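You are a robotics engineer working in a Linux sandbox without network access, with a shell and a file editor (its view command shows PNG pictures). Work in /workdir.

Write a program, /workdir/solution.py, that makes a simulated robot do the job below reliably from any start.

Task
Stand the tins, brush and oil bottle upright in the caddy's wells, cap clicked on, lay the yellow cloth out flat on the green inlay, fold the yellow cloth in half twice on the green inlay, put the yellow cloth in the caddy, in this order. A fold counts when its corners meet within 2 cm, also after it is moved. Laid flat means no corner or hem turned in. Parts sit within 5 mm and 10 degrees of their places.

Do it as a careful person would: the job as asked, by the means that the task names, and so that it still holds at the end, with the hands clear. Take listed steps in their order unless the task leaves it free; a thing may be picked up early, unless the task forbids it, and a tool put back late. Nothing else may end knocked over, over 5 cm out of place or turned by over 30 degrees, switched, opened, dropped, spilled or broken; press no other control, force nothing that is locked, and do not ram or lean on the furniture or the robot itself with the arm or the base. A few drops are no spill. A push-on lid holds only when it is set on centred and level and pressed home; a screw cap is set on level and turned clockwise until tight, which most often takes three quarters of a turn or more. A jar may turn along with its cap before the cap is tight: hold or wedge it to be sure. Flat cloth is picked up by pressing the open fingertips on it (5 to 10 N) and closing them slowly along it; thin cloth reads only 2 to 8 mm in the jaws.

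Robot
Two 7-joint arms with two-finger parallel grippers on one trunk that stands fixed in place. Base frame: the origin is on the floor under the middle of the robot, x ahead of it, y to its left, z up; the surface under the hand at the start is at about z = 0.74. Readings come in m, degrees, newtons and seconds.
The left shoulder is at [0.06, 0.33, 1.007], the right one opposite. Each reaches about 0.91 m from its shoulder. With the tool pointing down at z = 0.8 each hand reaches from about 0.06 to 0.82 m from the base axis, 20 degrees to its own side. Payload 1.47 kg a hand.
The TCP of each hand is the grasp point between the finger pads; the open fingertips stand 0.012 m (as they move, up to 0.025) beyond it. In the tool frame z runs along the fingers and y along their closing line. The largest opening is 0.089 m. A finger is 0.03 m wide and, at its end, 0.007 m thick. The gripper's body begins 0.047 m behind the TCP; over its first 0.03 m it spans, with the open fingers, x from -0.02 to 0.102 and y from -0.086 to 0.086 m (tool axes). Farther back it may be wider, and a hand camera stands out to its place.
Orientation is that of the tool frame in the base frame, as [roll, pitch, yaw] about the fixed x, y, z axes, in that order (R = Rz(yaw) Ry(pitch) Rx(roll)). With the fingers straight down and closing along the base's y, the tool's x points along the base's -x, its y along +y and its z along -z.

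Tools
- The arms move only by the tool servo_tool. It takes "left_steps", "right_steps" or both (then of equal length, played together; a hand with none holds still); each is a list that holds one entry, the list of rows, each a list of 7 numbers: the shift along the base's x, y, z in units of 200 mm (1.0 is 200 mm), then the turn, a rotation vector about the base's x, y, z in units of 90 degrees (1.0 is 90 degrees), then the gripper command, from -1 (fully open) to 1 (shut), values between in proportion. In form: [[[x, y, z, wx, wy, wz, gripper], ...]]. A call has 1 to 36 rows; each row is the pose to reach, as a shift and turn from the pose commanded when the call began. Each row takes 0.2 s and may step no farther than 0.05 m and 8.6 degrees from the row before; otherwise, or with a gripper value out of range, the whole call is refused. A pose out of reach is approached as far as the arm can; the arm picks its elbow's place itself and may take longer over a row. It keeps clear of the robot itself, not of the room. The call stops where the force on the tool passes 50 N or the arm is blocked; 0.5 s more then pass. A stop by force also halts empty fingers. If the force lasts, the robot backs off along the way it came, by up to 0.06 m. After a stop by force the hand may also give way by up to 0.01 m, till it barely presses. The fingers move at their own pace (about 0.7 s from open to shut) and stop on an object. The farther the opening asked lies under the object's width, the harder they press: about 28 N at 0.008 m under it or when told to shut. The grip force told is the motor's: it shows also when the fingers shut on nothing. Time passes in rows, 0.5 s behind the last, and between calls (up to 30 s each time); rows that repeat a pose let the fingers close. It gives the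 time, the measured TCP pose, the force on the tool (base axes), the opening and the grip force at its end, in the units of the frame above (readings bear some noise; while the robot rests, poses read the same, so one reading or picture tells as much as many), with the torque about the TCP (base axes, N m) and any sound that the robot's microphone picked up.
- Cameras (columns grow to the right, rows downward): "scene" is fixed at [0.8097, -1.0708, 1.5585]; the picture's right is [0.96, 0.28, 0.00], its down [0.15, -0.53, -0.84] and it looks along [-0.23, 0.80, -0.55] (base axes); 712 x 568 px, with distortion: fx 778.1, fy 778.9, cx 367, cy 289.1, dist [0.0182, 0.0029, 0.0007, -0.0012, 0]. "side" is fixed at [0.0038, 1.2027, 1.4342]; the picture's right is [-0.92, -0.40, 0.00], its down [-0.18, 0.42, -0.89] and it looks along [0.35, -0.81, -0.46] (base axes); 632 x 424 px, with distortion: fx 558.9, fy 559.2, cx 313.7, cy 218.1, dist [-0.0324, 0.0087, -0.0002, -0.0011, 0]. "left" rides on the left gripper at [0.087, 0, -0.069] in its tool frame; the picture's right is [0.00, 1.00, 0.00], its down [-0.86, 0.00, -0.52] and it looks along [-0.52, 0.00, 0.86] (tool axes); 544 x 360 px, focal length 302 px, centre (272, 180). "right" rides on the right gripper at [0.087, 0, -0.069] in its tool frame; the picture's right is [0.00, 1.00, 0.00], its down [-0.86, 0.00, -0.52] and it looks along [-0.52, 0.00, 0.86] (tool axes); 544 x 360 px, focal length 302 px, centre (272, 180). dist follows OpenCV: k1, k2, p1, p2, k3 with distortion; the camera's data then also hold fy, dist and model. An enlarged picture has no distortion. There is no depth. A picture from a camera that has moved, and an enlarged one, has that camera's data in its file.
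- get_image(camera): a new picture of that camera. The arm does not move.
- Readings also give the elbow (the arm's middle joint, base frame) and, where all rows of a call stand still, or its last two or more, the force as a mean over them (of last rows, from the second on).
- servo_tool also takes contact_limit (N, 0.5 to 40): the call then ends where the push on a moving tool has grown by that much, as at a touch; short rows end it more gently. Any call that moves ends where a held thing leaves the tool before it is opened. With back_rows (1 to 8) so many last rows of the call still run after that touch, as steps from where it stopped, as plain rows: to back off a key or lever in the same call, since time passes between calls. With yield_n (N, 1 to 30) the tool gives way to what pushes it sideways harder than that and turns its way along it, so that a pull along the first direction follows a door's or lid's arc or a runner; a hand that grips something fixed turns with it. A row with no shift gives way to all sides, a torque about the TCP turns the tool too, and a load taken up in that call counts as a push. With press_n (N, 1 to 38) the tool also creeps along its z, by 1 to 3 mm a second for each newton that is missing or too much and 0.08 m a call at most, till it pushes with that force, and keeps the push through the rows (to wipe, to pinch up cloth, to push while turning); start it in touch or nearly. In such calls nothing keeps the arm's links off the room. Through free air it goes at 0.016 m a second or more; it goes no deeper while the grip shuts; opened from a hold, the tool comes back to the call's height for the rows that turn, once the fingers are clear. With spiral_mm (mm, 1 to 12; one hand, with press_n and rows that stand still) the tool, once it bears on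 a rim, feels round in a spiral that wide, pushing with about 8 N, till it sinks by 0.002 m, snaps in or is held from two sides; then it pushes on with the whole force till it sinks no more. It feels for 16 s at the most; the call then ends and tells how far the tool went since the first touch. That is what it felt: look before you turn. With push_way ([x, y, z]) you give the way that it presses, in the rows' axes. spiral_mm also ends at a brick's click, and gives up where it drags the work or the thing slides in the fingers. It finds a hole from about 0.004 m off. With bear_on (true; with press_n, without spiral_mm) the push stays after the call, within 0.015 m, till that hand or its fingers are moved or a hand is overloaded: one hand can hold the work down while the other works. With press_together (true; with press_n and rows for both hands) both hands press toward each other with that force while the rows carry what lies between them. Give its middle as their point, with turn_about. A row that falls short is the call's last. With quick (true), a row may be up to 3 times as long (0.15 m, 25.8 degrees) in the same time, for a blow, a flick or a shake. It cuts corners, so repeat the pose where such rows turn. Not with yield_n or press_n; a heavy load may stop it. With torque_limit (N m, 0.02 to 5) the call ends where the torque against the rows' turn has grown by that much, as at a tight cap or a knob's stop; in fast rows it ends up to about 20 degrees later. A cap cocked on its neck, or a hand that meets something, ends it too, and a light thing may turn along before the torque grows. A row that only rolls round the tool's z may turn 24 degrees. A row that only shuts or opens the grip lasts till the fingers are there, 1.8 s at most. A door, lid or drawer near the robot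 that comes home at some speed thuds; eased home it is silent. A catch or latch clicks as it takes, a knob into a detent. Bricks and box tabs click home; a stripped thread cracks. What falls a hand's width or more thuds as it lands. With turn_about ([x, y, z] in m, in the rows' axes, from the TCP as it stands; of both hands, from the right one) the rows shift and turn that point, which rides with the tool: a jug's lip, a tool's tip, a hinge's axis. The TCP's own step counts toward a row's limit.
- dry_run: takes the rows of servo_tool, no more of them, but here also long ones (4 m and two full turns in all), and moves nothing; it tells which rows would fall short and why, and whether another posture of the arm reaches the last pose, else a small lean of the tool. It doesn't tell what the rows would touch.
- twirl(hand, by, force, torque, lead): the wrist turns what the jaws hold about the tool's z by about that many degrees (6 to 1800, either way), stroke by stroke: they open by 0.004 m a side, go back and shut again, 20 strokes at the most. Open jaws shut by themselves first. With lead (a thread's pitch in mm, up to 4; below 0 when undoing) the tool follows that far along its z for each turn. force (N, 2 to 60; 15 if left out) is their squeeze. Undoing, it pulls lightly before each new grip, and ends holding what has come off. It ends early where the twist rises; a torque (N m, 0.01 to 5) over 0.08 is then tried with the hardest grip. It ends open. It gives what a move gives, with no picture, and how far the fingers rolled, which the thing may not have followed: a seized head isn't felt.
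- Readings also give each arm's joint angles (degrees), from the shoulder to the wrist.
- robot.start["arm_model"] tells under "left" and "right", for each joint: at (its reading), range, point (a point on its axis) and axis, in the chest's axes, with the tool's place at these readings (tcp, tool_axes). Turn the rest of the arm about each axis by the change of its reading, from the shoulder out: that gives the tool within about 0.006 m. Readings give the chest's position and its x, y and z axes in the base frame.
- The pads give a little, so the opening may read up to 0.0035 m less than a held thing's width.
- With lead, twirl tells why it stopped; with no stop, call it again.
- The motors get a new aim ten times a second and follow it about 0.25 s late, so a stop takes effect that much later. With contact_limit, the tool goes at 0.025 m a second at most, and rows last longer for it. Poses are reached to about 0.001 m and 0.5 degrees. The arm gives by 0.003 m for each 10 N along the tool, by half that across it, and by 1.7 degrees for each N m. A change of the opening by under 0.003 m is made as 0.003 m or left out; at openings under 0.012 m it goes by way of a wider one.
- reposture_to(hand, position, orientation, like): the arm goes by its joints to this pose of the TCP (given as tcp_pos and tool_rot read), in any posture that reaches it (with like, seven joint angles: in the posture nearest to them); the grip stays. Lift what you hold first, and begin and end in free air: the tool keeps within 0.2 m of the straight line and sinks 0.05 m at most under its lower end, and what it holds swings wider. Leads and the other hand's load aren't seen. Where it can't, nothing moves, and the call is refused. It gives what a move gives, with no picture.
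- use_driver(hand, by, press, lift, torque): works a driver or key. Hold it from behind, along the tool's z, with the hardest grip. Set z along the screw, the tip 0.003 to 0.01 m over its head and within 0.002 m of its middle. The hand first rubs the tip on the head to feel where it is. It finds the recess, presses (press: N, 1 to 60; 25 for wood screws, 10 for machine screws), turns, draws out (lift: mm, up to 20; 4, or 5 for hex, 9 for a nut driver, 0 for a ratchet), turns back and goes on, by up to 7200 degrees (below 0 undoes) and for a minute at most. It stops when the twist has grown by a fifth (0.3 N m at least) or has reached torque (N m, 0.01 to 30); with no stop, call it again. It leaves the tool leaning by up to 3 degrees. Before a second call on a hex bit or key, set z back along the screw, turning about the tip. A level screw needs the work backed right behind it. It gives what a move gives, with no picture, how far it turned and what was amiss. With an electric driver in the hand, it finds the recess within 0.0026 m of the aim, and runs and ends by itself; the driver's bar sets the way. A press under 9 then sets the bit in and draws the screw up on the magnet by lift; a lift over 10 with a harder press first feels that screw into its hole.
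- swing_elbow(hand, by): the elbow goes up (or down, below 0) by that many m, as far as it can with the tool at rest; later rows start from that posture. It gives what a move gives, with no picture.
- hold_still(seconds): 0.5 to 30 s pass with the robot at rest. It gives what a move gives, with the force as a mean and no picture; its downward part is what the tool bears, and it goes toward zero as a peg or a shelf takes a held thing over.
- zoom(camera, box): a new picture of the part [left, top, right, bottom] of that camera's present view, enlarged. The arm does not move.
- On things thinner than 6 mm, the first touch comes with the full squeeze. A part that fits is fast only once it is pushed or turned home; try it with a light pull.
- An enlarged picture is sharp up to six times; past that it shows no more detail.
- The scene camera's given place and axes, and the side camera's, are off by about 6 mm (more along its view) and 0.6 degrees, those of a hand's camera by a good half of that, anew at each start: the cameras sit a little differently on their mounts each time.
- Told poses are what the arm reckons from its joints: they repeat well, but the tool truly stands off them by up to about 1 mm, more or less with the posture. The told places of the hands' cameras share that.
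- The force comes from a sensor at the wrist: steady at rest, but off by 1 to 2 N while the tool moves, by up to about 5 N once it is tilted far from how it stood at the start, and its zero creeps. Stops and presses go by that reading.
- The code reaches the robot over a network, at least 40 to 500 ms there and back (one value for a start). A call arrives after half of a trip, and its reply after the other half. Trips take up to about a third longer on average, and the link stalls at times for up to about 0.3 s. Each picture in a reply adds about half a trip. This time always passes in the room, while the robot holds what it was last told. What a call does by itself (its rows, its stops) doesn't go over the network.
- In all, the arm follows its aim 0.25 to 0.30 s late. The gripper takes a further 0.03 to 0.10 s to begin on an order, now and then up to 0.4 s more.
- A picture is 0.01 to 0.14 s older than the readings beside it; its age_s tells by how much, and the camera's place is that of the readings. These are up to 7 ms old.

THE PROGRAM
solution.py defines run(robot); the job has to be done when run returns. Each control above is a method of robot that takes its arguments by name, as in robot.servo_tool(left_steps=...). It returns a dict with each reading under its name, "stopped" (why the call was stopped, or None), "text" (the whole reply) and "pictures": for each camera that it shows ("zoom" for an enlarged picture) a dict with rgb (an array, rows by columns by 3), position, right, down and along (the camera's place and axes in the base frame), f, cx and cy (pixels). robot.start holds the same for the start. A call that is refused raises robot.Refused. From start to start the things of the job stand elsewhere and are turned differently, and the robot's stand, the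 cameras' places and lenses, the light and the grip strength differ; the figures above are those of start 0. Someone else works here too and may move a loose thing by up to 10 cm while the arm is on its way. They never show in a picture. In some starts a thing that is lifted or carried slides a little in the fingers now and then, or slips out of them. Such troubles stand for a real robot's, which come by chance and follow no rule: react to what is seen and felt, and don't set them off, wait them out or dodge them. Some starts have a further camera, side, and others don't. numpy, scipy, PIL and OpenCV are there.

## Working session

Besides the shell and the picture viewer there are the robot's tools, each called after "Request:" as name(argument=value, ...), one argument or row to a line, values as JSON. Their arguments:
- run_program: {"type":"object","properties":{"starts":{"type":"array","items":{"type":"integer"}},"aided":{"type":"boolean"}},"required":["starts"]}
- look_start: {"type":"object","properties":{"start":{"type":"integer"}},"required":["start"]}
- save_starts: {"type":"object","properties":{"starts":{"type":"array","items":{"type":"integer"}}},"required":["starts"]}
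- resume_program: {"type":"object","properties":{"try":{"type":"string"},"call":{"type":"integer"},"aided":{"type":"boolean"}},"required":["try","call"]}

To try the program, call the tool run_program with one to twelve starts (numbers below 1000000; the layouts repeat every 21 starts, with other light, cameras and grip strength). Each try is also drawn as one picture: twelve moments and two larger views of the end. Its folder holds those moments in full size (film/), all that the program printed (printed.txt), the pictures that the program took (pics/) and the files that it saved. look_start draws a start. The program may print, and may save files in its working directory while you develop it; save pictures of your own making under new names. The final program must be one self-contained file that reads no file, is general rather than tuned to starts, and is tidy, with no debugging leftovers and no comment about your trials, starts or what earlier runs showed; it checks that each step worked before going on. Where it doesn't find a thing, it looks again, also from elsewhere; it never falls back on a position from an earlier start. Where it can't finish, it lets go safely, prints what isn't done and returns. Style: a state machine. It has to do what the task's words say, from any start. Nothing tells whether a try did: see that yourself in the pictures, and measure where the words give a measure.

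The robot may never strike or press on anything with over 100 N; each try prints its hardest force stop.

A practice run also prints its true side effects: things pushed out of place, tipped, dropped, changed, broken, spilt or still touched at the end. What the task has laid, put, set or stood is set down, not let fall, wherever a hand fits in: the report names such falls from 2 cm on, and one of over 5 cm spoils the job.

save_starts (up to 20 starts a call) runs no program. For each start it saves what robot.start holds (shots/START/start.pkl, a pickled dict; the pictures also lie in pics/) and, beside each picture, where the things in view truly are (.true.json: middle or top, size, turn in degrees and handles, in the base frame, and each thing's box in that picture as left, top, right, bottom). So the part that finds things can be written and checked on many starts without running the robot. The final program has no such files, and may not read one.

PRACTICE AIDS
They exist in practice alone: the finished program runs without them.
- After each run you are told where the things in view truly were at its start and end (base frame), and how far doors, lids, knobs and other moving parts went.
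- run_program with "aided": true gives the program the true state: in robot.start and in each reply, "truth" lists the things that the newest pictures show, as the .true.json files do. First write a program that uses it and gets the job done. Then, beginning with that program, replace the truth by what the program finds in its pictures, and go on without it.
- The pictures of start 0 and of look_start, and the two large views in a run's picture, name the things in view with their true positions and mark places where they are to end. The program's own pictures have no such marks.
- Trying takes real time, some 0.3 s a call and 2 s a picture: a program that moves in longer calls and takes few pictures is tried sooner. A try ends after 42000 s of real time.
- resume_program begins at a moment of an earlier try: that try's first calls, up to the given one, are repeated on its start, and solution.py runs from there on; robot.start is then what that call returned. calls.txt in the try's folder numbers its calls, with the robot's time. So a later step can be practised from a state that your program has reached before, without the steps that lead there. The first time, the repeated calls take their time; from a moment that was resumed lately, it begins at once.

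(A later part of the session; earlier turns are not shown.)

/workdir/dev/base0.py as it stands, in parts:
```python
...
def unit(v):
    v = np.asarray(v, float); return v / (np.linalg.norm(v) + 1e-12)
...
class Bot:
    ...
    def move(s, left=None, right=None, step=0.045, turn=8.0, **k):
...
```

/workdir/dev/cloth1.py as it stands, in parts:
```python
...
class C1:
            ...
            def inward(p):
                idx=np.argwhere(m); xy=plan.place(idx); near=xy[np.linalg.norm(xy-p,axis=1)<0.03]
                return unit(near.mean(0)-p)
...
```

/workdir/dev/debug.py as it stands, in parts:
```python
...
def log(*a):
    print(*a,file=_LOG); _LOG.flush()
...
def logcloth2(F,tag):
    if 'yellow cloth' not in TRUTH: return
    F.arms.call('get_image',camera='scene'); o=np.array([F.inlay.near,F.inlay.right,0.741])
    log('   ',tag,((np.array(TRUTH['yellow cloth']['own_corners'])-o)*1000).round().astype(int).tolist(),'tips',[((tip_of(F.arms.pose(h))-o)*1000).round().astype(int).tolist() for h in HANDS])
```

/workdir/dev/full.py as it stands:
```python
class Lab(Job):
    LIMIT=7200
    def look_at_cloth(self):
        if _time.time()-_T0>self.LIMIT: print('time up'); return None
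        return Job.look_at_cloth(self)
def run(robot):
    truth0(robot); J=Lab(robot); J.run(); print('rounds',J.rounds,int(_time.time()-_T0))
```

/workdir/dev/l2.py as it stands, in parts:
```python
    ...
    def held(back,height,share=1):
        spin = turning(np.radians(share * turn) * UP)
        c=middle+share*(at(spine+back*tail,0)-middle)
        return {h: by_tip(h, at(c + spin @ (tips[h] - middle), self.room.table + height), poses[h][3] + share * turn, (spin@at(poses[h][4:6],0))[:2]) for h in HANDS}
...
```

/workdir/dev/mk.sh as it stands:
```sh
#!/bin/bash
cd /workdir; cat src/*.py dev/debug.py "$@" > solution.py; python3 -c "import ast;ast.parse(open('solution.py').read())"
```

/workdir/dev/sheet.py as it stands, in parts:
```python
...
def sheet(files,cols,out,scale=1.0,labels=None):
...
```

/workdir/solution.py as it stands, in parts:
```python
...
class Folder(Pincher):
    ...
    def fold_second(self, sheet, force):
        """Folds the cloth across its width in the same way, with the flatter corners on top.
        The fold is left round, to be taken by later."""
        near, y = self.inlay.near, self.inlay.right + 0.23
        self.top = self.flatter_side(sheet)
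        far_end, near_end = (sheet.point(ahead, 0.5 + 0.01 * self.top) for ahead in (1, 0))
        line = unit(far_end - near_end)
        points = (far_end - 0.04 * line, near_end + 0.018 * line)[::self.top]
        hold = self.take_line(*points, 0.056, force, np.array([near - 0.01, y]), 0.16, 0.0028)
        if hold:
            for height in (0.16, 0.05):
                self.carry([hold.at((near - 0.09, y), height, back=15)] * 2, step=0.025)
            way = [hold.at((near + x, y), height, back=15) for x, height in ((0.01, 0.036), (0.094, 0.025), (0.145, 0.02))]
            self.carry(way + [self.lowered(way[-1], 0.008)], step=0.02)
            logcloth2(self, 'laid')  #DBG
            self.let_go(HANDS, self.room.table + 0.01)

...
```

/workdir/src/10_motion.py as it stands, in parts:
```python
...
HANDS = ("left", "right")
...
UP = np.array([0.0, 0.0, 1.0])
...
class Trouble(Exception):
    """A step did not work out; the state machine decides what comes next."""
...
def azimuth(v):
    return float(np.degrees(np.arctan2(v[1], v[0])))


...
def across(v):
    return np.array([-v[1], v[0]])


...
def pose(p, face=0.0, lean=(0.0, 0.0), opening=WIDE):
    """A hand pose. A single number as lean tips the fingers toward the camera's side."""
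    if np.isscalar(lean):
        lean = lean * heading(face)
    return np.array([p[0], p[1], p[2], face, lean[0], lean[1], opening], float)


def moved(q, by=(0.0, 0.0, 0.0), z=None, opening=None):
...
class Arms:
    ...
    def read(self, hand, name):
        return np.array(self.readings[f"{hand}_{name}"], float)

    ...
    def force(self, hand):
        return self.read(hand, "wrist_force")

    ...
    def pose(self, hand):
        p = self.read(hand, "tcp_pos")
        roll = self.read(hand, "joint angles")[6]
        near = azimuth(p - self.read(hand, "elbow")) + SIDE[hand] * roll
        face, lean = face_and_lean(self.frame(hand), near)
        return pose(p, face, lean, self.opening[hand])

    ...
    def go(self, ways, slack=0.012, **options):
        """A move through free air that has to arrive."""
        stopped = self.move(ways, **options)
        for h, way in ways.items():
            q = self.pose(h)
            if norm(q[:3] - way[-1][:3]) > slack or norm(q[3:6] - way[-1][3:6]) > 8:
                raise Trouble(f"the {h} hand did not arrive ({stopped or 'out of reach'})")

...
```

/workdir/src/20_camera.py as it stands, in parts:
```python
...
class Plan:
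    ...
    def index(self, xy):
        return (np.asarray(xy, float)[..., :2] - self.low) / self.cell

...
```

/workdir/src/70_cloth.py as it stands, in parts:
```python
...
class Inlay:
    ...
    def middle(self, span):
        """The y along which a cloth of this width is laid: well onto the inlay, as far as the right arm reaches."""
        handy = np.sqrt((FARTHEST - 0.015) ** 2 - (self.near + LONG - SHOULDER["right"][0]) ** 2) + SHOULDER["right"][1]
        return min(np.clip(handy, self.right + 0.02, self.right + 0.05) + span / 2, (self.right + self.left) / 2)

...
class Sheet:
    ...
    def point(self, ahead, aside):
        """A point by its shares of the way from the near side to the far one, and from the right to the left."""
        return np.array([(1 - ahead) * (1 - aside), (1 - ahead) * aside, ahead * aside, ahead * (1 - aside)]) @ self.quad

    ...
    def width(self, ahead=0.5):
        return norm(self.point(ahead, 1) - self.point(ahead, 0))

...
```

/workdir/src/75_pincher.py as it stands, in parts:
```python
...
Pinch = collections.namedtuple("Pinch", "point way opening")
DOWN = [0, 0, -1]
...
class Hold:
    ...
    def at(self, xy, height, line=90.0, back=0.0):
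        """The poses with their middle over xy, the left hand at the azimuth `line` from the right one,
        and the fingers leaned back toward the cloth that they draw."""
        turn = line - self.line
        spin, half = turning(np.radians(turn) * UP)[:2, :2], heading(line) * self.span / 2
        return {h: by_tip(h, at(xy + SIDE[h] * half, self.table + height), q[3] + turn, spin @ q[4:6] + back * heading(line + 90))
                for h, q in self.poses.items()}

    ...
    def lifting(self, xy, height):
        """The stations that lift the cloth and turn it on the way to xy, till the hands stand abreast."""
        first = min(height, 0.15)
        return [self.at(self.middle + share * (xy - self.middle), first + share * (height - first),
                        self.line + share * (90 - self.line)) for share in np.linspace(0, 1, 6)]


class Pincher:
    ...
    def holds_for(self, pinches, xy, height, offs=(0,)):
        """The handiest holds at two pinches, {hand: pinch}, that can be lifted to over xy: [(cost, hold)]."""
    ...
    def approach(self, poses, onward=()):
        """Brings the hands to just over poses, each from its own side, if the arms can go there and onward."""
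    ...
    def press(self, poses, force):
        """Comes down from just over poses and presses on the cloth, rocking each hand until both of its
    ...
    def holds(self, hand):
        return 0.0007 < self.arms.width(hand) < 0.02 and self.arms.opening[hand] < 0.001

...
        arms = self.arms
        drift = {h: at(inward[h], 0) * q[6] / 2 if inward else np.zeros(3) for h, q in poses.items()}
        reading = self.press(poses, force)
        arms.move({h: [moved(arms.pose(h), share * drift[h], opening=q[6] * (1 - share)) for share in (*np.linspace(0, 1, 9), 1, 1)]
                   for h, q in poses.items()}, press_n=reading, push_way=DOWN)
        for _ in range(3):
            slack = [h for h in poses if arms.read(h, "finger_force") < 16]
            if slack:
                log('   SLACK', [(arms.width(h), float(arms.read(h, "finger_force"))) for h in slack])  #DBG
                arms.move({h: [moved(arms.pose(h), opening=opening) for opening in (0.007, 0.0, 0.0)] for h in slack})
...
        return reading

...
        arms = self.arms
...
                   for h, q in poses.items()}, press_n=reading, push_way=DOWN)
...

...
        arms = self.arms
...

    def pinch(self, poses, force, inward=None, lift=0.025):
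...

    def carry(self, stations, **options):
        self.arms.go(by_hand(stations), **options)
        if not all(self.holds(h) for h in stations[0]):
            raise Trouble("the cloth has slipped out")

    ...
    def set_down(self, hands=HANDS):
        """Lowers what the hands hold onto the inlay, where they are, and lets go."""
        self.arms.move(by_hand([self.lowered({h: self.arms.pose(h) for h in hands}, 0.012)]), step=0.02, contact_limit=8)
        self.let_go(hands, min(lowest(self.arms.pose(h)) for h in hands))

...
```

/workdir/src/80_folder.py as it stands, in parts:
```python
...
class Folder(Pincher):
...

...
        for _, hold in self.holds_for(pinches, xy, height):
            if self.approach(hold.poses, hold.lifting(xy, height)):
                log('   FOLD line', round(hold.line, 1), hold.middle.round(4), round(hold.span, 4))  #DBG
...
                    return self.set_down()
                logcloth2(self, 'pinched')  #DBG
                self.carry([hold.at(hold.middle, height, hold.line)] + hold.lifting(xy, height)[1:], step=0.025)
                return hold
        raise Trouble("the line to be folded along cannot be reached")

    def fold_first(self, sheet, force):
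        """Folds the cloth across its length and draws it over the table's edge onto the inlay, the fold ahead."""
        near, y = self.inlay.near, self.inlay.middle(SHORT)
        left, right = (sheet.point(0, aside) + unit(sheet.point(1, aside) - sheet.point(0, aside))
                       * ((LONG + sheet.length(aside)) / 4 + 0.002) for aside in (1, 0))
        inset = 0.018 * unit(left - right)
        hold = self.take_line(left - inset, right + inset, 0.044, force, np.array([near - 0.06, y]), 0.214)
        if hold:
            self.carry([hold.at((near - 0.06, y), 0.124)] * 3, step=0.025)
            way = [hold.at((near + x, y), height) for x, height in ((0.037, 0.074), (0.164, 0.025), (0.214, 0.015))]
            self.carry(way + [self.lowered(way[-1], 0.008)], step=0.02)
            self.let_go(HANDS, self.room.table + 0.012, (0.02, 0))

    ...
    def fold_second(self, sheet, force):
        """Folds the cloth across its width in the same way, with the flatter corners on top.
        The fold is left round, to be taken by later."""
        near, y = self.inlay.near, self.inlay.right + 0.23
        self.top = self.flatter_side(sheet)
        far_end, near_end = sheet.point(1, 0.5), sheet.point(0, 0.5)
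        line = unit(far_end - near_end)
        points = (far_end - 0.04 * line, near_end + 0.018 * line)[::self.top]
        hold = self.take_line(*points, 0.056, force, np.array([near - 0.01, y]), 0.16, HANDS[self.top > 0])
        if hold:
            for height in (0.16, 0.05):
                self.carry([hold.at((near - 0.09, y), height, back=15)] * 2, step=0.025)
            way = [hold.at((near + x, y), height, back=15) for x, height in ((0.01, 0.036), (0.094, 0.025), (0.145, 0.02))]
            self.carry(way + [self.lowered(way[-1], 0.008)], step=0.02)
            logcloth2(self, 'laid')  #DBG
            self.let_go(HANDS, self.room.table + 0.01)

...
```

```bash
cd /workdir && python3 - <<'EOF'
import re
p='src/75_pincher.py'; s=open(p).read()
old=s[s.index('    def pinch(self, poses, force'):s.index('    def carry(self, stations')]
new='''    def nip(self, poses, force, inward=None):
        """Presses the open fingertips on the cloth and shuts them slowly, and once more where the cloth has
        given way and left them slack. A hand that has a way inward keeps that finger still, and sweeps the
        cloth's edge toward it with the other. Returns the reading that stands for the force."""
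        arms = self.arms
        drift = {h: at(inward[h], 0) * q[6] / 2 if inward else np.zeros(3) for h, q in poses.items()}
        reading = self.press(poses, force)
        arms.move({h: [moved(arms.pose(h), share * drift[h], opening=q[6] * (1 - share)) for share in (*np.linspace(0, 1, 9), 1, 1)]
                   for h, q in poses.items()}, press_n=reading, push_way=DOWN)
        for _ in range(3):
            slack = [h for h in poses if arms.read(h, "finger_force") < 16]
            if slack:
                log('   SLACK', [(arms.width(h), float(arms.read(h, "finger_force"))) for h in slack])  #DBG
                arms.move({h: [moved(arms.pose(h), opening=opening) for opening in (0.007, 0.0, 0.0)] for h in slack})
        log('   NIP', force, [arms.width(h) for h in poses])  #DBG
        return reading

    def unpinch(self, poses, reading):
        """Opens the pressing fingertips again, which draws the cloth out flat, and lifts them off it."""
        arms = self.arms
        arms.move({h: [moved(arms.pose(h), opening=share * q[6]) for share in (0.25, 0.5, 0.75, 1, 1, 1)]
                   for h, q in poses.items()}, press_n=reading, push_way=DOWN)
        arms.move({h: [moved(arms.pose(h), 0.008 * UP)] for h in poses})

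    def lift(self, hands, height):
        """Lifts the pinched cloth a little and tells whether all hands hold it."""
        arms = self.arms
        arms.move({h: [arms.pose(h)] * 3 for h in hands}, press_n=3, push_way=DOWN)
        arms.go({h: [moved(arms.pose(h), share * height * UP) for share in (0.4, 1)] for h in hands})
        log('   PINCH', 0, [arms.width(h) for h in hands], [arms.pose(h)[3:].round(3).tolist() for h in hands])  #DBG
        return all(self.holds(h) for h in hands)

    def pinch(self, poses, force, inward=None, lift=0.025):
        self.nip(poses, force, inward)
        return self.lift(poses, lift)

'''
s=s.replace(old,new); open(p,'w').write(s)

p='src/80_folder.py'; s=open(p).read()
old=s[s.index('    def take_line('):s.index('    def fold_first(')]
new='''    def take_line(self, left, right, opening, force, xy, height, open_end=None):
        """Pinches up the cloth at two points and lifts it to over xy, so that it hangs in halves from the line
        through them; None if it isn't held. The hand at an open end has to squeeze both layers there:
        where a pleat of the outer one props its jaws apart, the pinch is made anew a little to one side."""
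        aside = unit(across(left - right))
        pinches = {"left": Pinch(left, azimuth(aside), opening), "right": Pinch(right, azimuth(aside), opening)}
        for _, hold in self.holds_for(pinches, xy, height):
            if self.approach(hold.poses, hold.lifting(xy, height)):
                log('   FOLD line', round(hold.line, 1), hold.middle.round(4), round(hold.span, 4))  #DBG
                reading = self.nip(hold.poses, force)
                for shift in (-0.003, 0.003):
                    if open_end and self.arms.width(open_end) > 0.0068:
                        self.unpinch(hold.poses, reading)
                        logcloth2(self, 'unpinched')  #DBG
                        reading = self.nip({h: moved(q, at(shift * aside, 0)) for h, q in hold.poses.items()}, force)
                if not self.lift(HANDS, 0.015) or open_end and min(map(self.arms.width, HANDS)) < 0.0028:
                    return self.set_down()
                logcloth2(self, 'pinched')  #DBG
                self.carry([hold.at(hold.middle, height, hold.line)] + hold.lifting(xy, height)[1:], step=0.025)
                return hold
        raise Trouble("the line to be folded along cannot be reached")

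'''
s=s.replace(old,new)
s=s.replace('''far_end, near_end = (sheet.point(ahead, 0.5 + 0.01 * self.top) for ahead in (1, 0))''','''far_end, near_end = sheet.point(1, 0.5), sheet.point(0, 0.5)''')
s=s.replace('''np.array([near - 0.01, y]), 0.16, 0.0028)''','''np.array([near - 0.01, y]), 0.16, HANDS[self.top > 0])''')
open(p,'w').write(s)
EOF
grep -n "SHEET" runs/07[0-4]*/log.txt | head -8; cat dev/lh.py
```

```text
runs/071_start7/log.txt:12:   SHEET k0 area 0.513 L [207, 208] W [301, 299] short  over [-26, -56, -61] | open 0.5 c [[33, 59, 0], [27, 353, 1], [30, 354, 13], [29, 67, 5]] pairs [10, 12, 294, 287, 295, 286]
runs/071_start7/log.txt:69:   SHEET k3 area 0.337 L [184, 210] W [276, 235] short  over [50, -42, -92] | open 0.37 c [[-59, 113, -59], [-43, 83, -67], [26, 330, 0], [49, 328, 4]] pairs [249, 265, 35, 23, 240, 271]
runs/071_start7/log.txt:88:   SHEET k4 area 0.406 L [236, 164] W [294, 312] short  over [28, -41, -91] | open 0.4 c [[-25, 111, 1], [-28, 82, 5], [95, 329, 0], [121, 328, 5]] pairs [262, 276, 29, 26, 249, 288]
runs/072_start7/log.txt:10:   SHEET k0 area 0.513 L [208, 208] W [301, 299] short  over [-26, -56, -61] | open 0.5 c [[33, 59, 0], [27, 353, 1], [30, 354, 13], [29, 67, 5]] pairs [10, 12, 294, 287, 295, 286]
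runs/072_start7/log.txt:41:   SHEET k1 area 0.516 L [209, 206] W [302, 301] short  over [-28, -80, -37] | open 0.52 c [[35, 83, 0], [28, 377, 0], [33, 381, 13], [31, 89, 3]] pairs [8, 14, 294, 292, 298, 288]
runs/072_start7/log.txt:58:   SHEET k2 area 0.513 L [208, 206] W [301, 301] short  over [-30, -80, -37] | open 0.52 c [[35, 83, 0], [29, 377, 0], [34, 381, 12], [33, 89, 4]] pairs [7, 14, 294, 292, 298, 288]
runs/072_start7/log.txt:75:   SHEET k3 area 0.513 L [208, 206] W [302, 299] short  over [-34, -80, -38] | open 0.51 c [[39, 83, 0], [34, 378, 0], [39, 382, 12], [37, 89, 4]] pairs [7, 14, 295, 293, 299, 289]
"""folds and stows of whole runs"""
exec(open('/workdir/dev/lg.py').read().split('for pat in')[0])
want=sys.argv[2] if len(sys.argv)>2 else '12is'
for d in sorted(glob.glob('/workdir/runs/'+sys.argv[1]),key=lambda d:int(d.split('start')[-1])):
    on=None; last=''; nf=0
    for l in open(d+'/log.txt').read().split('\n'):
        t=l.split()
        if not t: continue
        if t[0]=='=====' and t[1] in('fold_cloth','stow_cloth','fold_cloth_again','press_cloth'):
            on={'stow_cloth':'s','fold_cloth':'1','fold_cloth_again':'2','press_cloth':'i'}[t[1]]
            if on not in want: on=None
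            else: print('s'+d.split('start')[-1],'#'+t[-1],on,last)
        if t[0]=='SHEET' and ' c ' in l:
            c=np.array(eval(re.search(r' c (.*) pairs',l).group(1)))
            last=' '.join([t[1],''.join(t[4:10]),state(c)])
            if on: print('   ->',last); on=None
        if on and t[0] in('pinched','hung','straight','laid'):
            c=np.array(eval(l.split(t[0])[1].split('tips')[0])); m=np.array(eval(l.split('tips')[1]))[:,:2].astype(float)
            if t[0]=='pinched':
                u=m[0]-m[1]; u/=np.linalg.norm(u); n=np.array([u[1],-u[0]]); e=c[:,:2]-m[1]
                print('    pinched',w,'n',S(e@n),'u',S(e@u))
            else: print('   ',t[0],state(c).split(' ',1)[1])
        if t[0]=='PINCH': w=l.split('[[')[0].split(' ',5)[-1].replace(' ','').replace('0.00','')
        if on and t[0]=='SIDES': print('   ',l.strip())
```

```bash
cd /workdir && sed -i "s/log('   PINCH', 0, /log('   PINCH', 0.0, /" src/75_pincher.py && dev/mk.sh dev/full.py && nproc
```

```text
2
```

Request:
run_program(
  starts=[23,24,25,27,28,29,30,31,32,33,34,35],
  aided=true,
)

```text
start 23: the program ran to its end; ended at 493 s after 486 calls; force stops 0; side effects: none; picture: runs/078_start23/film.png
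truly, at the start (base frame, m): polish tin middle [0.512, -0.211, 0.762], turned -117.0 degrees; wax tin middle [0.519, -0.338, 0.762], turned 34.0 degrees; oil bottle middle [0.472, -0.4, 0.782], turned -4.0 degrees; dusting brush middle [0.526, -0.093, 0.748], turned -3.0 degrees; black bottle cap middle [0.539, -0.406, 0.749], turned -21.0 degrees; yellow cloth middle [0.761, 0.034, 0.759], its own corners [[0.702, 0.039, 0.741], [0.666, -0.016, 0.762], [0.866, -0.01, 0.742], [0.744, 0.146, 0.744]], 21% lying open; green inlay top [0.738, 0.227, 0.74], turned -90.0 degrees; caddy top [0.698, -0.238, 0.745], turned -90.0 degrees
truly, at the end (base frame, m): polish tin middle [0.609, -0.367, 0.767], turned -117.0 degrees; wax tin middle [0.678, -0.367, 0.767], turned 34.0 degrees; oil bottle middle [0.472, -0.4, 0.782], turned -4.0 degrees; dusting brush middle [0.796, -0.367, 0.789], turned -60.0 degrees; black bottle cap middle [0.539, -0.406, 0.749], turned -21.0 degrees; yellow cloth middle [0.761, 0.034, 0.759], its own corners [[0.702, 0.039, 0.741], [0.666, -0.016, 0.762], [0.866, -0.01, 0.742], [0.744, 0.146, 0.744]], 21% lying open; green inlay top [0.738, 0.227, 0.74], turned -90.0 degrees; caddy top [0.698, -0.238, 0.745], turned -90.0 degrees; blue t-shirt middle [0.645, 0.382, 0.762], its own corners (two of the hem, then the upper outer ends) [[0.594, 0.359, 0.743], [0.649, 0.388, 0.742], [0.677, 0.32, 0.741], [0.601, 0.497, 0.741]], the middle of its top edge [0.69, 0.417, 0.742], 22% lying open
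Setback: the polish tin does not stand in its place
Setback: no way was found to carry the oil bottle
Setback: no way was found to carry the oil bottle
Setback: no way was found to carry the oil bottle
Setback: no way was found to carry the oil bottle
Setback: no way was found to carry the oil bottle
Setback: no way was found to carry the oil bottle
Setback: no way was found to carry the oil bottle
Setback: no way was found to carry the oil bottle
Setback: no way was found to carry the oil bottle
Setback: no way was found to carry the oil bottle
Not done: the oil bottle is not in its place; the bottle cap is not in its place; the cloth is not folded and in the caddy.
rounds 0 507

start 24: the program ran to its end; ended at 2016 s after 1066 calls; force stops 1, the hardest at 53 N; side effects: none; picture: runs/078_start24/film.png
truly, at the start (base frame, m): polish tin middle [0.477, -0.29, 0.762], turned -89.0 degrees; wax tin middle [0.443, -0.466, 0.762], turned 124.0 degrees; oil bottle middle [0.481, -0.375, 0.782], turned -159.0 degrees; dusting brush middle [0.534, -0.073, 0.748], turned 31.0 degrees; black bottle cap middle [0.414, -0.381, 0.749], turned 166.0 degrees; yellow cloth middle [0.641, 0.004, 0.762], its own corners [[0.575, 0.069, 0.741], [0.52, -0.007, 0.753], [0.699, -0.084, 0.741], [0.67, 0.06, 0.751]], 22% lying open; green inlay top [0.688, 0.177, 0.74], turned -90.0 degrees; caddy top [0.648, -0.288, 0.745], turned -90.0 degrees; blue t-shirt middle [0.595, 0.332, 0.762], its own corners (two of the hem, then the upper outer ends) [[0.544, 0.309, 0.743], [0.599, 0.338, 0.742], [0.627, 0.27, 0.741], [0.551, 0.447, 0.741]], the middle of its top edge [0.64, 0.367, 0.742], 22% lying open
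truly, at the end (base frame, m): polish tin middle [0.56, -0.418, 0.767], turned -83.0 degrees; wax tin middle [0.629, -0.417, 0.767], turned 125.0 degrees; oil bottle middle [0.691, -0.417, 0.787], turned -159.0 degrees; dusting brush middle [0.746, -0.417, 0.789], turned 60.0 degrees; black bottle cap middle [0.691, -0.417, 0.822], turned -123.0 degrees; yellow cloth middle [0.482, 0.083, 0.747], its own corners [[0.354, 0.109, 0.741], [0.357, 0.091, 0.744], [0.431, -0.04, 0.741], [0.439, -0.028, 0.743]], 31% lying open; green inlay top [0.688, 0.177, 0.74], turned -90.0 degrees; caddy top [0.648, -0.288, 0.745], turned -90.0 degrees; blue t-shirt middle [0.595, 0.332, 0.762], its own corners (two of the hem, then the upper outer ends) [[0.544, 0.309, 0.743], [0.599, 0.338, 0.742], [0.627, 0.27, 0.741], [0.551, 0.447, 0.741]], the middle of its top edge [0.64, 0.367, 0.742], 22% lying open; caddy middle [0.648, -0.32, 0.753], turned -90.0 degrees
Setback: the polish tin has moved
Setback: the left hand did not arrive (stopped in row 19 (left hand): the force on the tool passed its limit at 53 N (the readings are from after the stop) (hand on the other arm); the commanded pose is now the measured one)
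time up
rounds 20 7484

start 25: the program ran to its end; ended at 2271 s after 1129 calls; force stops 0; side effects: none; picture: runs/078_start25/film.png
truly, at the start (base frame, m): polish tin middle [0.455, -0.124, 0.762], turned -156.0 degrees; wax tin middle [0.447, -0.205, 0.762], turned 150.0 degrees; oil bottle middle [0.472, -0.319, 0.782], turned -13.0 degrees; dusting brush middle [0.471, 0.047, 0.748], turned -21.0 degrees; black bottle cap middle [0.472, -0.363, 0.749], turned 174.0 degrees; yellow cloth middle [0.668, 0.17, 0.758], its own corners [[0.614, 0.219, 0.741], [0.578, 0.132, 0.756], [0.824, 0.133, 0.747], [0.692, 0.303, 0.741]], 27% lying open; green inlay top [0.688, 0.277, 0.74], turned -90.0 degrees; caddy top [0.648, -0.188, 0.745], turned -90.0 degrees; caddy middle [0.648, -0.22, 0.753], turned -90.0 degrees; blue t-shirt middle [0.595, 0.432, 0.762], its own corners (two of the hem, then the upper outer ends) [[0.544, 0.409, 0.743], [0.599, 0.438, 0.742], [0.627, 0.37, 0.741], [0.551, 0.547, 0.741]], the middle of its top edge [0.64, 0.467, 0.742], 22% lying open
truly, at the end (base frame, m): polish tin middle [0.578, -0.382, 0.767], turned -156.0 degrees; wax tin middle [0.648, -0.376, 0.767], turned 153.0 degrees; oil bottle middle [0.71, -0.371, 0.787], turned -14.0 degrees; dusting brush middle [0.764, -0.365, 0.789], turned -60.0 degrees; black bottle cap middle [0.71, -0.371, 0.822], turned -95.0 degrees; yellow cloth middle [0.662, 0.112, 0.742], its own corners [[0.875, 0.171, 0.742], [0.844, -0.029, 0.756], [0.451, -0.013, 0.741], [0.461, 0.19, 0.743]], 82% lying open; green inlay top [0.688, 0.277, 0.74], turned -90.0 degrees; caddy top [0.655, -0.245, 0.745], turned -85.0 degrees; blue t-shirt middle [0.595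, 0.432, 0.762], its own corners (two of the hem, then the upper outer ends) [[0.544, 0.409, 0.743], [0.599, 0.438, 0.742], [0.627, 0.37, 0.741], [0.551, 0.547, 0.741]], the middle of its top edge [0.64, 0.467, 0.742], 22% lying open; caddy middle [0.658, -0.277, 0.753], turned -85.0 degrees
Setback: the right hand did not arrive (stopped in row 13 (right hand): the held thing left the tool; the commanded pose is now the measured one)
Setback: the wax tin does not go home
Setback: the right hand did not arrive (stopped in row 6 (right hand): the held thing left the tool; the commanded pose is now the measured one)
time up
rounds 21 7520

start 27: the program ran to its end; ended at 2133 s after 1234 calls; force stops 0; side effects: none; picture: runs/078_start27/film.png
truly, at the start (base frame, m): polish tin middle [0.454, -0.289, 0.762], turned -121.0 degrees; wax tin middle [0.469, -0.441, 0.762], turned 24.0 degrees; oil bottle middle [0.449, -0.355, 0.782], turned -83.0 degrees; dusting brush middle [0.565, -0.086, 0.748], turned 16.0 degrees; black bottle cap middle [0.387, -0.392, 0.749], turned -175.0 degrees; yellow cloth middle [0.671, -0.044, 0.762], its own corners [[0.627, 0.011, 0.741], [0.565, -0.023, 0.76], [0.737, -0.134, 0.742], [0.729, 0.043, 0.741]], 20% lying open; green inlay top [0.688, 0.177, 0.74], turned -90.0 degrees; caddy top [0.648, -0.288, 0.745], turned -90.0 degrees; caddy middle [0.648, -0.32, 0.753], turned -90.0 degrees
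truly, at the end (base frame, m): polish tin middle [0.559, -0.418, 0.767], turned -120.0 degrees; wax tin middle [0.628, -0.417, 0.767], turned 24.0 degrees; oil bottle middle [0.691, -0.417, 0.787], turned -83.0 degrees; dusting brush middle [0.747, -0.417, 0.789], turned 60.0 degrees; black bottle cap middle [0.691, -0.417, 0.822], turned -107.0 degrees; yellow cloth middle [0.63, 0.018, 0.742], its own corners [[0.837, 0.164, 0.751], [0.831, -0.126, 0.753], [0.423, -0.126, 0.742], [0.43, 0.165, 0.751]], 97% lying open; green inlay top [0.688, 0.177, 0.74], turned -90.0 degrees; caddy top [0.648, -0.288, 0.745], turned -90.0 degrees; blue t-shirt middle [0.595, 0.332, 0.762], its own corners (two of the hem, then the upper outer ends) [[0.544, 0.309, 0.743], [0.599, 0.338, 0.742], [0.627, 0.27, 0.741], [0.551, 0.447, 0.741]], the middle of its top edge [0.64, 0.367, 0.742], 22% lying open; caddy middle [0.648, -0.32, 0.753], turned -90.0 degrees
Setback: the right hand did not arrive (stopped in row 5 (right hand): the held thing left the tool; the commanded pose is now the measured one)
time up
rounds 20 7530

start 28: the program ran to its end; ended at 2241 s after 1301 calls; force stops 0; side effects: none; picture: runs/078_start28/film.png
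truly, at the start (base frame, m): polish tin middle [0.439, -0.23, 0.762], turned -92.0 degrees; wax tin middle [0.479, -0.295, 0.762], turned -85.0 degrees; oil bottle middle [0.433, -0.451, 0.782], turned 28.0 degrees; dusting brush middle [0.497, -0.063, 0.748], turned -4.0 degrees; black bottle cap middle [0.446, -0.369, 0.749], turned 129.0 degrees; yellow cloth middle [0.687, -0.032, 0.758], its own corners [[0.623, 0.007, 0.741], [0.565, -0.059, 0.748], [0.799, -0.102, 0.741], [0.744, 0.098, 0.741]], 28% lying open; green inlay top [0.688, 0.177, 0.74], turned -90.0 degrees; caddy top [0.648, -0.288, 0.745], turned -90.0 degrees; caddy middle [0.648, -0.32, 0.753], turned -90.0 degrees; blue t-shirt middle [0.595, 0.332, 0.762], its own corners (two of the hem, then the upper outer ends) [[0.544, 0.309, 0.743], [0.599, 0.338, 0.742], [0.627, 0.27, 0.741], [0.551, 0.447, 0.741]], the middle of its top edge [0.64, 0.367, 0.742], 22% lying open
truly, at the end (base frame, m): polish tin middle [0.56, -0.416, 0.767], turned -92.0 degrees; wax tin middle [0.629, -0.418, 0.767], turned -85.0 degrees; oil bottle middle [0.692, -0.418, 0.787], turned 28.0 degrees; dusting brush middle [0.747, -0.417, 0.789], turned -75.0 degrees; black bottle cap middle [0.692, -0.418, 0.822], turned -117.0 degrees; yellow cloth middle [0.534, 0.018, 0.742], its own corners [[0.439, -0.131, 0.753], [0.432, 0.161, 0.747], [0.437, 0.167, 0.745], [0.445, -0.122, 0.751]], 51% lying open; green inlay top [0.688, 0.177, 0.74], turned -90.0 degrees; caddy top [0.649, -0.288, 0.745], turned -90.0 degrees; blue t-shirt middle [0.595, 0.332, 0.762], its own corners (two of the hem, then the upper outer ends) [[0.544, 0.309, 0.743], [0.599, 0.338, 0.742], [0.627, 0.27, 0.741], [0.551, 0.447, 0.741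]], the middle of its top edge [0.64, 0.367, 0.742], 22% lying open; caddy middle [0.649, -0.32, 0.753], turned -90.0 degrees
time up
rounds 21 7204

start 29: the program ran to its end; ended at 2068 s after 1193 calls; force stops 0; side effects: none; picture: runs/078_start29/film.png
truly, at the start (base frame, m): polish tin middle [0.412, -0.123, 0.762], turned -95.0 degrees; wax tin middle [0.397, -0.222, 0.762], turned -104.0 degrees; oil bottle middle [0.393, -0.307, 0.782], turned 162.0 degrees; dusting brush middle [0.441, 0.049, 0.748], turned -13.0 degrees; black bottle cap middle [0.407, -0.356, 0.749], turned -128.0 degrees; yellow cloth middle [0.67, 0.08, 0.76], its own corners [[0.595, 0.115, 0.741], [0.545, 0.053, 0.756], [0.762, 0.009, 0.743], [0.688, 0.153, 0.753]], 24% lying open; green inlay top [0.638, 0.277, 0.74], turned -90.0 degrees; caddy top [0.598, -0.188, 0.745], turned -90.0 degrees; caddy middle [0.598, -0.22, 0.753], turned -90.0 degrees; blue t-shirt middle [0.545, 0.432, 0.762], its own corners (two of the hem, then the upper outer ends) [[0.494, 0.409, 0.743], [0.549, 0.438, 0.742], [0.577, 0.37, 0.741], [0.501, 0.547, 0.741]], the middle of its top edge [0.59, 0.467, 0.742], 22% lying open
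truly, at the end (base frame, m): polish tin middle [0.509, -0.316, 0.767], turned -95.0 degrees; wax tin middle [0.578, -0.317, 0.767], turned -105.0 degrees; oil bottle middle [0.641, -0.317, 0.787], turned 162.0 degrees; dusting brush middle [0.696, -0.317, 0.789], turned -75.0 degrees; black bottle cap middle [0.641, -0.317, 0.822], turned -111.0 degrees; yellow cloth middle [0.591, 0.065, 0.745], its own corners [[0.407, 0.2, 0.751], [0.383, 0.021, 0.744], [0.78, 0.057, 0.754], [0.718, 0.111, 0.751]], 56% lying open; green inlay top [0.638, 0.277, 0.74], turned -90.0 degrees; caddy top [0.598, -0.188, 0.745], turned -90.0 degrees; caddy middle [0.598, -0.22, 0.753], turned -90.0 degrees; blue t-shirt middle [0.544, 0.432, 0.762], its own corners (two of the hem, then the upper outer ends) [[0.494, 0.409, 0.743], [0.549, 0.438, 0.742], [0.577, 0.37, 0.741], [0.501, 0.547, 0.741]], the middle of its top edge [0.59, 0.467, 0.742], 22% lying open
Setback: the cloth has slipped out
time up
rounds 24 7365

start 30: the program ran to its end; ended at 2025 s after 1111 calls; force stops 0; side effects: none; picture: runs/078_start30/film.png
truly, at the start (base frame, m): polish tin middle [0.358, -0.185, 0.762], turned -168.0 degrees; wax tin middle [0.33, -0.364, 0.762], turned 113.0 degrees; oil bottle middle [0.333, -0.301, 0.782], turned 73.0 degrees; dusting brush middle [0.463, -0.07, 0.748], turned 13.0 degrees; black bottle cap middle [0.326, -0.44, 0.749], turned 136.0 degrees; yellow cloth middle [0.486, 0.041, 0.757], its own corners [[0.405, 0.061, 0.741], [0.372, 0.008, 0.762], [0.581, -0.027, 0.741], [0.606, 0.154, 0.742]], 31% lying open; green inlay top [0.588, 0.227, 0.74], turned -90.0 degrees; caddy top [0.548, -0.238, 0.745], turned -90.0 degrees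; caddy middle [0.548, -0.27, 0.753], turned -90.0 degrees; blue t-shirt middle [0.495, 0.382, 0.762], its own corners (two of the hem, then the upper outer ends) [[0.444, 0.359, 0.743], [0.499, 0.388, 0.742], [0.527, 0.32, 0.741], [0.451, 0.497, 0.741]], the middle of its top edge [0.54, 0.417, 0.742], 22% lying open
truly, at the end (base frame, m): polish tin middle [0.458, -0.367, 0.767], turned -168.0 degrees; wax tin middle [0.529, -0.367, 0.767], turned 113.0 degrees; oil bottle middle [0.592, -0.368, 0.787], turned 73.0 degrees; dusting brush middle [0.647, -0.367, 0.789], turned 75.0 degrees; black bottle cap middle [0.592, -0.368, 0.822], turned 115.0 degrees; yellow cloth middle [0.526, 0.072, 0.742], its own corners [[0.733, 0.211, 0.749], [0.73, -0.07, 0.741], [0.32, -0.072, 0.741], [0.33, 0.211, 0.752]], 99% lying open; green inlay top [0.588, 0.227, 0.74], turned -90.0 degrees; caddy top [0.548, -0.238, 0.745], turned -90.0 degrees; blue t-shirt middle [0.495, 0.382, 0.762], its own corners (two of the hem, then the upper outer ends) [[0.444, 0.359, 0.743], [0.499, 0.388, 0.742], [0.528, 0.32, 0.741], [0.451, 0.497, 0.741]], the middle of its top edge [0.54, 0.417, 0.742], 22% lying open; caddy middle [0.548, -0.271, 0.753], turned -90.0 degrees
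time up
rounds 19 7443

start 31: the program ran to its end; ended at 2002 s after 1046 calls; force stops 1, the hardest at 50 N; side effects: none; picture: runs/078_start31/film.png
truly, at the start (base frame, m): polish tin middle [0.365, -0.255, 0.762], turned -76.0 degrees; wax tin middle [0.352, -0.366, 0.762], turned -102.0 degrees; oil bottle middle [0.304, -0.251, 0.782], turned 91.0 degrees; dusting brush middle [0.396, -0.068, 0.748], turned 34.0 degrees; black bottle cap middle [0.313, -0.44, 0.749], turned 115.0 degrees; yellow cloth middle [0.548, 0.031, 0.762], its own corners [[0.48, 0.063, 0.741], [0.43, 0.006, 0.751], [0.61, -0.048, 0.741], [0.533, 0.08, 0.772]], 19% lying open; green inlay top [0.588, 0.177, 0.74], turned -90.0 degrees; caddy top [0.548, -0.288, 0.745], turned -90.0 degrees; caddy middle [0.548, -0.32, 0.753], turned -90.0 degrees; blue t-shirt middle [0.495, 0.332, 0.762], its own corners (two of the hem, then the upper outer ends) [[0.444, 0.309, 0.743], [0.499, 0.338, 0.742], [0.527, 0.27, 0.741], [0.451, 0.447, 0.741]], the middle of its top edge [0.54, 0.367, 0.742], 22% lying open
truly, at the end (base frame, m): polish tin middle [0.46, -0.418, 0.767], turned -76.0 degrees; wax tin middle [0.528, -0.419, 0.767], turned -102.0 degrees; oil bottle middle [0.591, -0.418, 0.787], turned 90.0 degrees; dusting brush middle [0.646, -0.417, 0.789], turned 135.0 degrees; black bottle cap middle [0.591, -0.418, 0.822], turned -137.0 degrees; yellow cloth middle [0.533, 0.015, 0.742], its own corners [[0.732, -0.126, 0.755], [0.736, 0.107, 0.746], [0.335, 0.134, 0.772], [0.328, -0.131, 0.741]], 89% lying open; green inlay top [0.588, 0.177, 0.74], turned -90.0 degrees; caddy top [0.548, -0.288, 0.745], turned -90.0 degrees; caddy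 middle [0.548, -0.32, 0.753], turned -90.0 degrees; blue t-shirt middle [0.495, 0.332, 0.762], its own corners (two of the hem, then the upper outer ends) [[0.444, 0.309, 0.743], [0.499, 0.338, 0.742], [0.527, 0.27, 0.741], [0.451, 0.447, 0.741]], the middle of its top edge [0.54, 0.367, 0.742], 22% lying open
Setback: the right hand did not arrive (stopped in row 10 (right hand): the held thing left the tool; the commanded pose is now the measured one)
time up
rounds 24 7422

start 32: the program ran to its end; ended at 2128 s after 1215 calls; force stops 0; side effects: none; picture: runs/078_start32/film.png
truly, at the start (base frame, m): polish tin middle [0.525, -0.227, 0.762], turned -102.0 degrees; wax tin middle [0.493, -0.313, 0.762], turned 132.0 degrees; oil bottle middle [0.501, -0.39, 0.782], turned -81.0 degrees; dusting brush middle [0.632, -0.112, 0.748], turned -24.0 degrees; black bottle cap middle [0.548, -0.379, 0.749], turned -19.0 degrees; yellow cloth middle [0.71, 0.009, 0.758], its own corners [[0.659, 0.048, 0.741], [0.607, 0.021, 0.768], [0.769, -0.114, 0.742], [0.78, 0.117, 0.744]], 26% lying open; green inlay top [0.738, 0.177, 0.74], turned -90.0 degrees; caddy top [0.698, -0.288, 0.745], turned -90.0 degrees; caddy middle [0.698, -0.321, 0.753], turned -90.0 degrees; blue t-shirt middle [0.645, 0.332, 0.762], its own corners (two of the hem, then the upper outer ends) [[0.594, 0.309, 0.743], [0.649, 0.338, 0.742], [0.677, 0.27, 0.741], [0.601, 0.447, 0.741]], the middle of its top edge [0.69, 0.367, 0.742], 22% lying open
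truly, at the end (base frame, m): polish tin middle [0.609, -0.419, 0.767], turned -106.0 degrees; wax tin middle [0.679, -0.418, 0.767], turned 128.0 degrees; oil bottle middle [0.741, -0.419, 0.787], turned -84.0 degrees; dusting brush middle [0.796, -0.419, 0.789], turned -60.0 degrees; black bottle cap middle [0.741, -0.419, 0.822], turned 75.0 degrees; yellow cloth middle [0.683, 0.001, 0.741], its own corners [[0.491, -0.168, 0.746], [0.467, 0.126, 0.741], [0.876, 0.171, 0.741], [0.894, -0.123, 0.758]], 100% lying open; green inlay top [0.738, 0.177, 0.74], turned -90.0 degrees; caddy top [0.698, -0.288, 0.745], turned -90.0 degrees; blue t-shirt middle [0.645, 0.332, 0.762], its own corners (two of the hem, then the upper outer ends) [[0.594, 0.309, 0.743], [0.649, 0.338, 0.742], [0.677, 0.27, 0.741], [0.601, 0.447, 0.741]], the middle of its top edge [0.69, 0.367, 0.742], 22% lying open; caddy middle [0.698, -0.321, 0.753], turned -90.0 degrees
Setback: the right hand did not arrive (stopped in row 14 (right hand): the held thing left the tool; the commanded pose is now the measured one)
time up
rounds 20 7447

start 33: the program ran to its end; ended at 1497 s after 877 calls; force stops 0; side effects: none; picture: runs/078_start33/film.png
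truly, at the start (base frame, m): polish tin middle [0.385, -0.22, 0.762], turned 150.0 degrees; wax tin middle [0.411, -0.302, 0.762], turned 77.0 degrees; oil bottle middle [0.401, -0.422, 0.782], turned -117.0 degrees; dusting brush middle [0.476, -0.115, 0.748], turned -3.0 degrees; black bottle cap middle [0.35, -0.312, 0.749], turned 123.0 degrees; yellow cloth middle [0.622, -0.017, 0.757], its own corners [[0.582, 0.045, 0.741], [0.517, 0.008, 0.762], [0.657, -0.16, 0.742], [0.693, 0.071, 0.755]], 26% lying open; green inlay top [0.638, 0.177, 0.74], turned -90.0 degrees; caddy top [0.598, -0.288, 0.745], turned -90.0 degrees; caddy middle [0.598, -0.32, 0.753], turned -90.0 degrees; blue t-shirt middle [0.545, 0.332, 0.762], its own corners (two of the hem, then the upper outer ends) [[0.494, 0.309, 0.743], [0.549, 0.338, 0.742], [0.577, 0.27, 0.741], [0.501, 0.447, 0.741]], the middle of its top edge [0.59, 0.367, 0.742], 22% lying open
truly, at the end (base frame, m): polish tin middle [0.509, -0.419, 0.767], turned 150.0 degrees; wax tin middle [0.578, -0.417, 0.767], turned 77.0 degrees; oil bottle middle [0.642, -0.417, 0.787], turned -114.0 degrees; dusting brush middle [0.696, -0.417, 0.789], turned -75.0 degrees; black bottle cap middle [0.642, -0.417, 0.822], turned 78.0 degrees; yellow cloth middle [0.595, -0.283, 0.749], its own corners [[0.687, -0.209, 0.746], [0.685, -0.218, 0.757], [0.683, -0.197, 0.753], [0.683, -0.198, 0.751]], 27% lying open; green inlay top [0.638, 0.177, 0.74], turned -90.0 degrees; caddy top [0.598, -0.288, 0.745], turned -90.0 degrees; blue t-shirt middle [0.545, 0.332, 0.762], its own corners (two of the hem, then the upper outer ends) [[0.494, 0.309, 0.743], [0.549, 0.338, 0.742], [0.577, 0.27, 0.741], [0.501, 0.447,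 0.741]], the middle of its top edge [0.59, 0.367, 0.742], 22% lying open; caddy middle [0.598, -0.32, 0.753], turned -90.0 degrees; folded blue t-shirt middle [0.528, 0.648, 0.771], turned -89.0 degrees
The job is done.
rounds 11 5026

start 34: the program ran to its end; ended at 1428 s after 746 calls; force stops 0; side effects: club tee was pushed out of place; picture: runs/078_start34/film.png
truly, at the start (base frame, m): polish tin middle [0.467, -0.174, 0.762], turned -13.0 degrees; wax tin middle [0.411, -0.292, 0.762], turned 1.0 degrees; oil bottle middle [0.47, -0.281, 0.782], turned 25.0 degrees; dusting brush middle [0.51, 0.043, 0.748], turned 21.0 degrees; black bottle cap middle [0.425, -0.379, 0.749], turned 152.0 degrees; yellow cloth middle [0.634, 0.086, 0.762], its own corners [[0.572, 0.148, 0.741], [0.516, 0.092, 0.748], [0.701, 0.002, 0.741], [0.637, 0.131, 0.774]], 18% lying open; green inlay top [0.688, 0.277, 0.74], turned -90.0 degrees; caddy top [0.648, -0.188, 0.745], turned -90.0 degrees; caddy middle [0.648, -0.22, 0.753], turned -90.0 degrees; blue t-shirt middle [0.595, 0.432, 0.762], its own corners (two of the hem, then the upper outer ends) [[0.544, 0.409, 0.743], [0.599, 0.438, 0.742], [0.627, 0.37, 0.741], [0.551, 0.547, 0.741]], the middle of its top edge [0.64, 0.467, 0.742], 22% lying open
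truly, at the end (base frame, m): polish tin middle [0.56, -0.316, 0.767], turned -12.0 degrees; wax tin middle [0.628, -0.316, 0.767], turned 1.0 degrees; oil bottle middle [0.692, -0.318, 0.787], turned 25.0 degrees; dusting brush middle [0.746, -0.318, 0.789], turned 60.0 degrees; black bottle cap middle [0.692, -0.318, 0.822], turned -115.0 degrees; yellow cloth middle [0.674, 0.068, 0.742], its own corners [[0.497, -0.102, 0.758], [0.46, 0.185, 0.754], [0.86, 0.241, 0.752], [0.89, -0.048, 0.742]], 96% lying open; green inlay top [0.688, 0.277, 0.74], turned -90.0 degrees; caddy top [0.648, -0.188, 0.745], turned -90.0 degrees; blue t-shirt middle [0.708, 0.277, 0.752], its own corners (two of the hem, then the upper outer ends) [[0.673, 0.161, 0.745], [0.514, 0.266, 0.742], [0.539, 0.232, 0.741], [0.775, 0.233, 0.744]], the middle of its top edge [0.765, 0.305, 0.742], 40% lying open; caddy middle [0.649, -0.22, 0.753], turned -90.0 degrees
Setback: the left hand did not arrive (stopped in row 2 (left hand): the arm was blocked (arm near the other arm); the commanded pose is now the measured one)
time up
rounds 14 8370

start 35: the program ran to its end; ended at 2150 s after 1189 calls; force stops 0; side effects: none; picture: runs/078_start35/film.png
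truly, at the start (base frame, m): polish tin middle [0.397, -0.172, 0.762], turned -141.0 degrees; wax tin middle [0.399, -0.354, 0.762], turned -179.0 degrees; oil bottle middle [0.41, -0.414, 0.782], turned -35.0 degrees; dusting brush middle [0.403, 0.003, 0.748], turned -14.0 degrees; black bottle cap middle [0.346, -0.107, 0.749], turned -164.0 degrees; yellow cloth middle [0.527, 0.049, 0.76], its own corners [[0.459, 0.07, 0.741], [0.447, -0.049, 0.748], [0.57, -0.025, 0.741], [0.535, 0.196, 0.751]], 22% lying open; green inlay top [0.638, 0.227, 0.74], turned -90.0 degrees; caddy top [0.598, -0.238, 0.745], turned -90.0 degrees; caddy middle [0.598, -0.27, 0.753], turned -90.0 degrees; blue t-shirt middle [0.545, 0.382, 0.762], its own corners (two of the hem, then the upper outer ends) [[0.494, 0.359, 0.743], [0.549, 0.388, 0.742], [0.577, 0.32, 0.741], [0.501, 0.497, 0.741]], the middle of its top edge [0.59, 0.417, 0.742], 22% lying open
truly, at the end (base frame, m): polish tin middle [0.511, -0.366, 0.767], turned -143.0 degrees; wax tin middle [0.579, -0.366, 0.767], turned -179.0 degrees; oil bottle middle [0.642, -0.368, 0.787], turned -35.0 degrees; dusting brush middle [0.697, -0.369, 0.789], turned -75.0 degrees; black bottle cap middle [0.642, -0.368, 0.822], turned 122.0 degrees; yellow cloth middle [0.453, 0.086, 0.745], its own corners [[0.386, 0.184, 0.741], [0.363, 0.16, 0.75], [0.397, 0.193, 0.741], [0.386, 0.187, 0.741]], 27% lying open; green inlay top [0.638, 0.227, 0.74], turned -90.0 degrees; caddy top [0.6, -0.237, 0.745], turned -90.0 degrees; blue t-shirt middle [0.545, 0.382, 0.762], its own corners (two of the hem, then the upper outer ends) [[0.494, 0.359, 0.743], [0.549, 0.388, 0.742], [0.577, 0.32, 0.742], [0.501, 0.497, 0.741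]], the middle of its top edge [0.59, 0.417, 0.742], 22% lying open; caddy middle [0.6, -0.27, 0.753], turned -90.0 degrees
Setback: the brush does not go home
Setback: the brush does not go home
Setback: the bottle cap has moved
time up
rounds 18 7547
```

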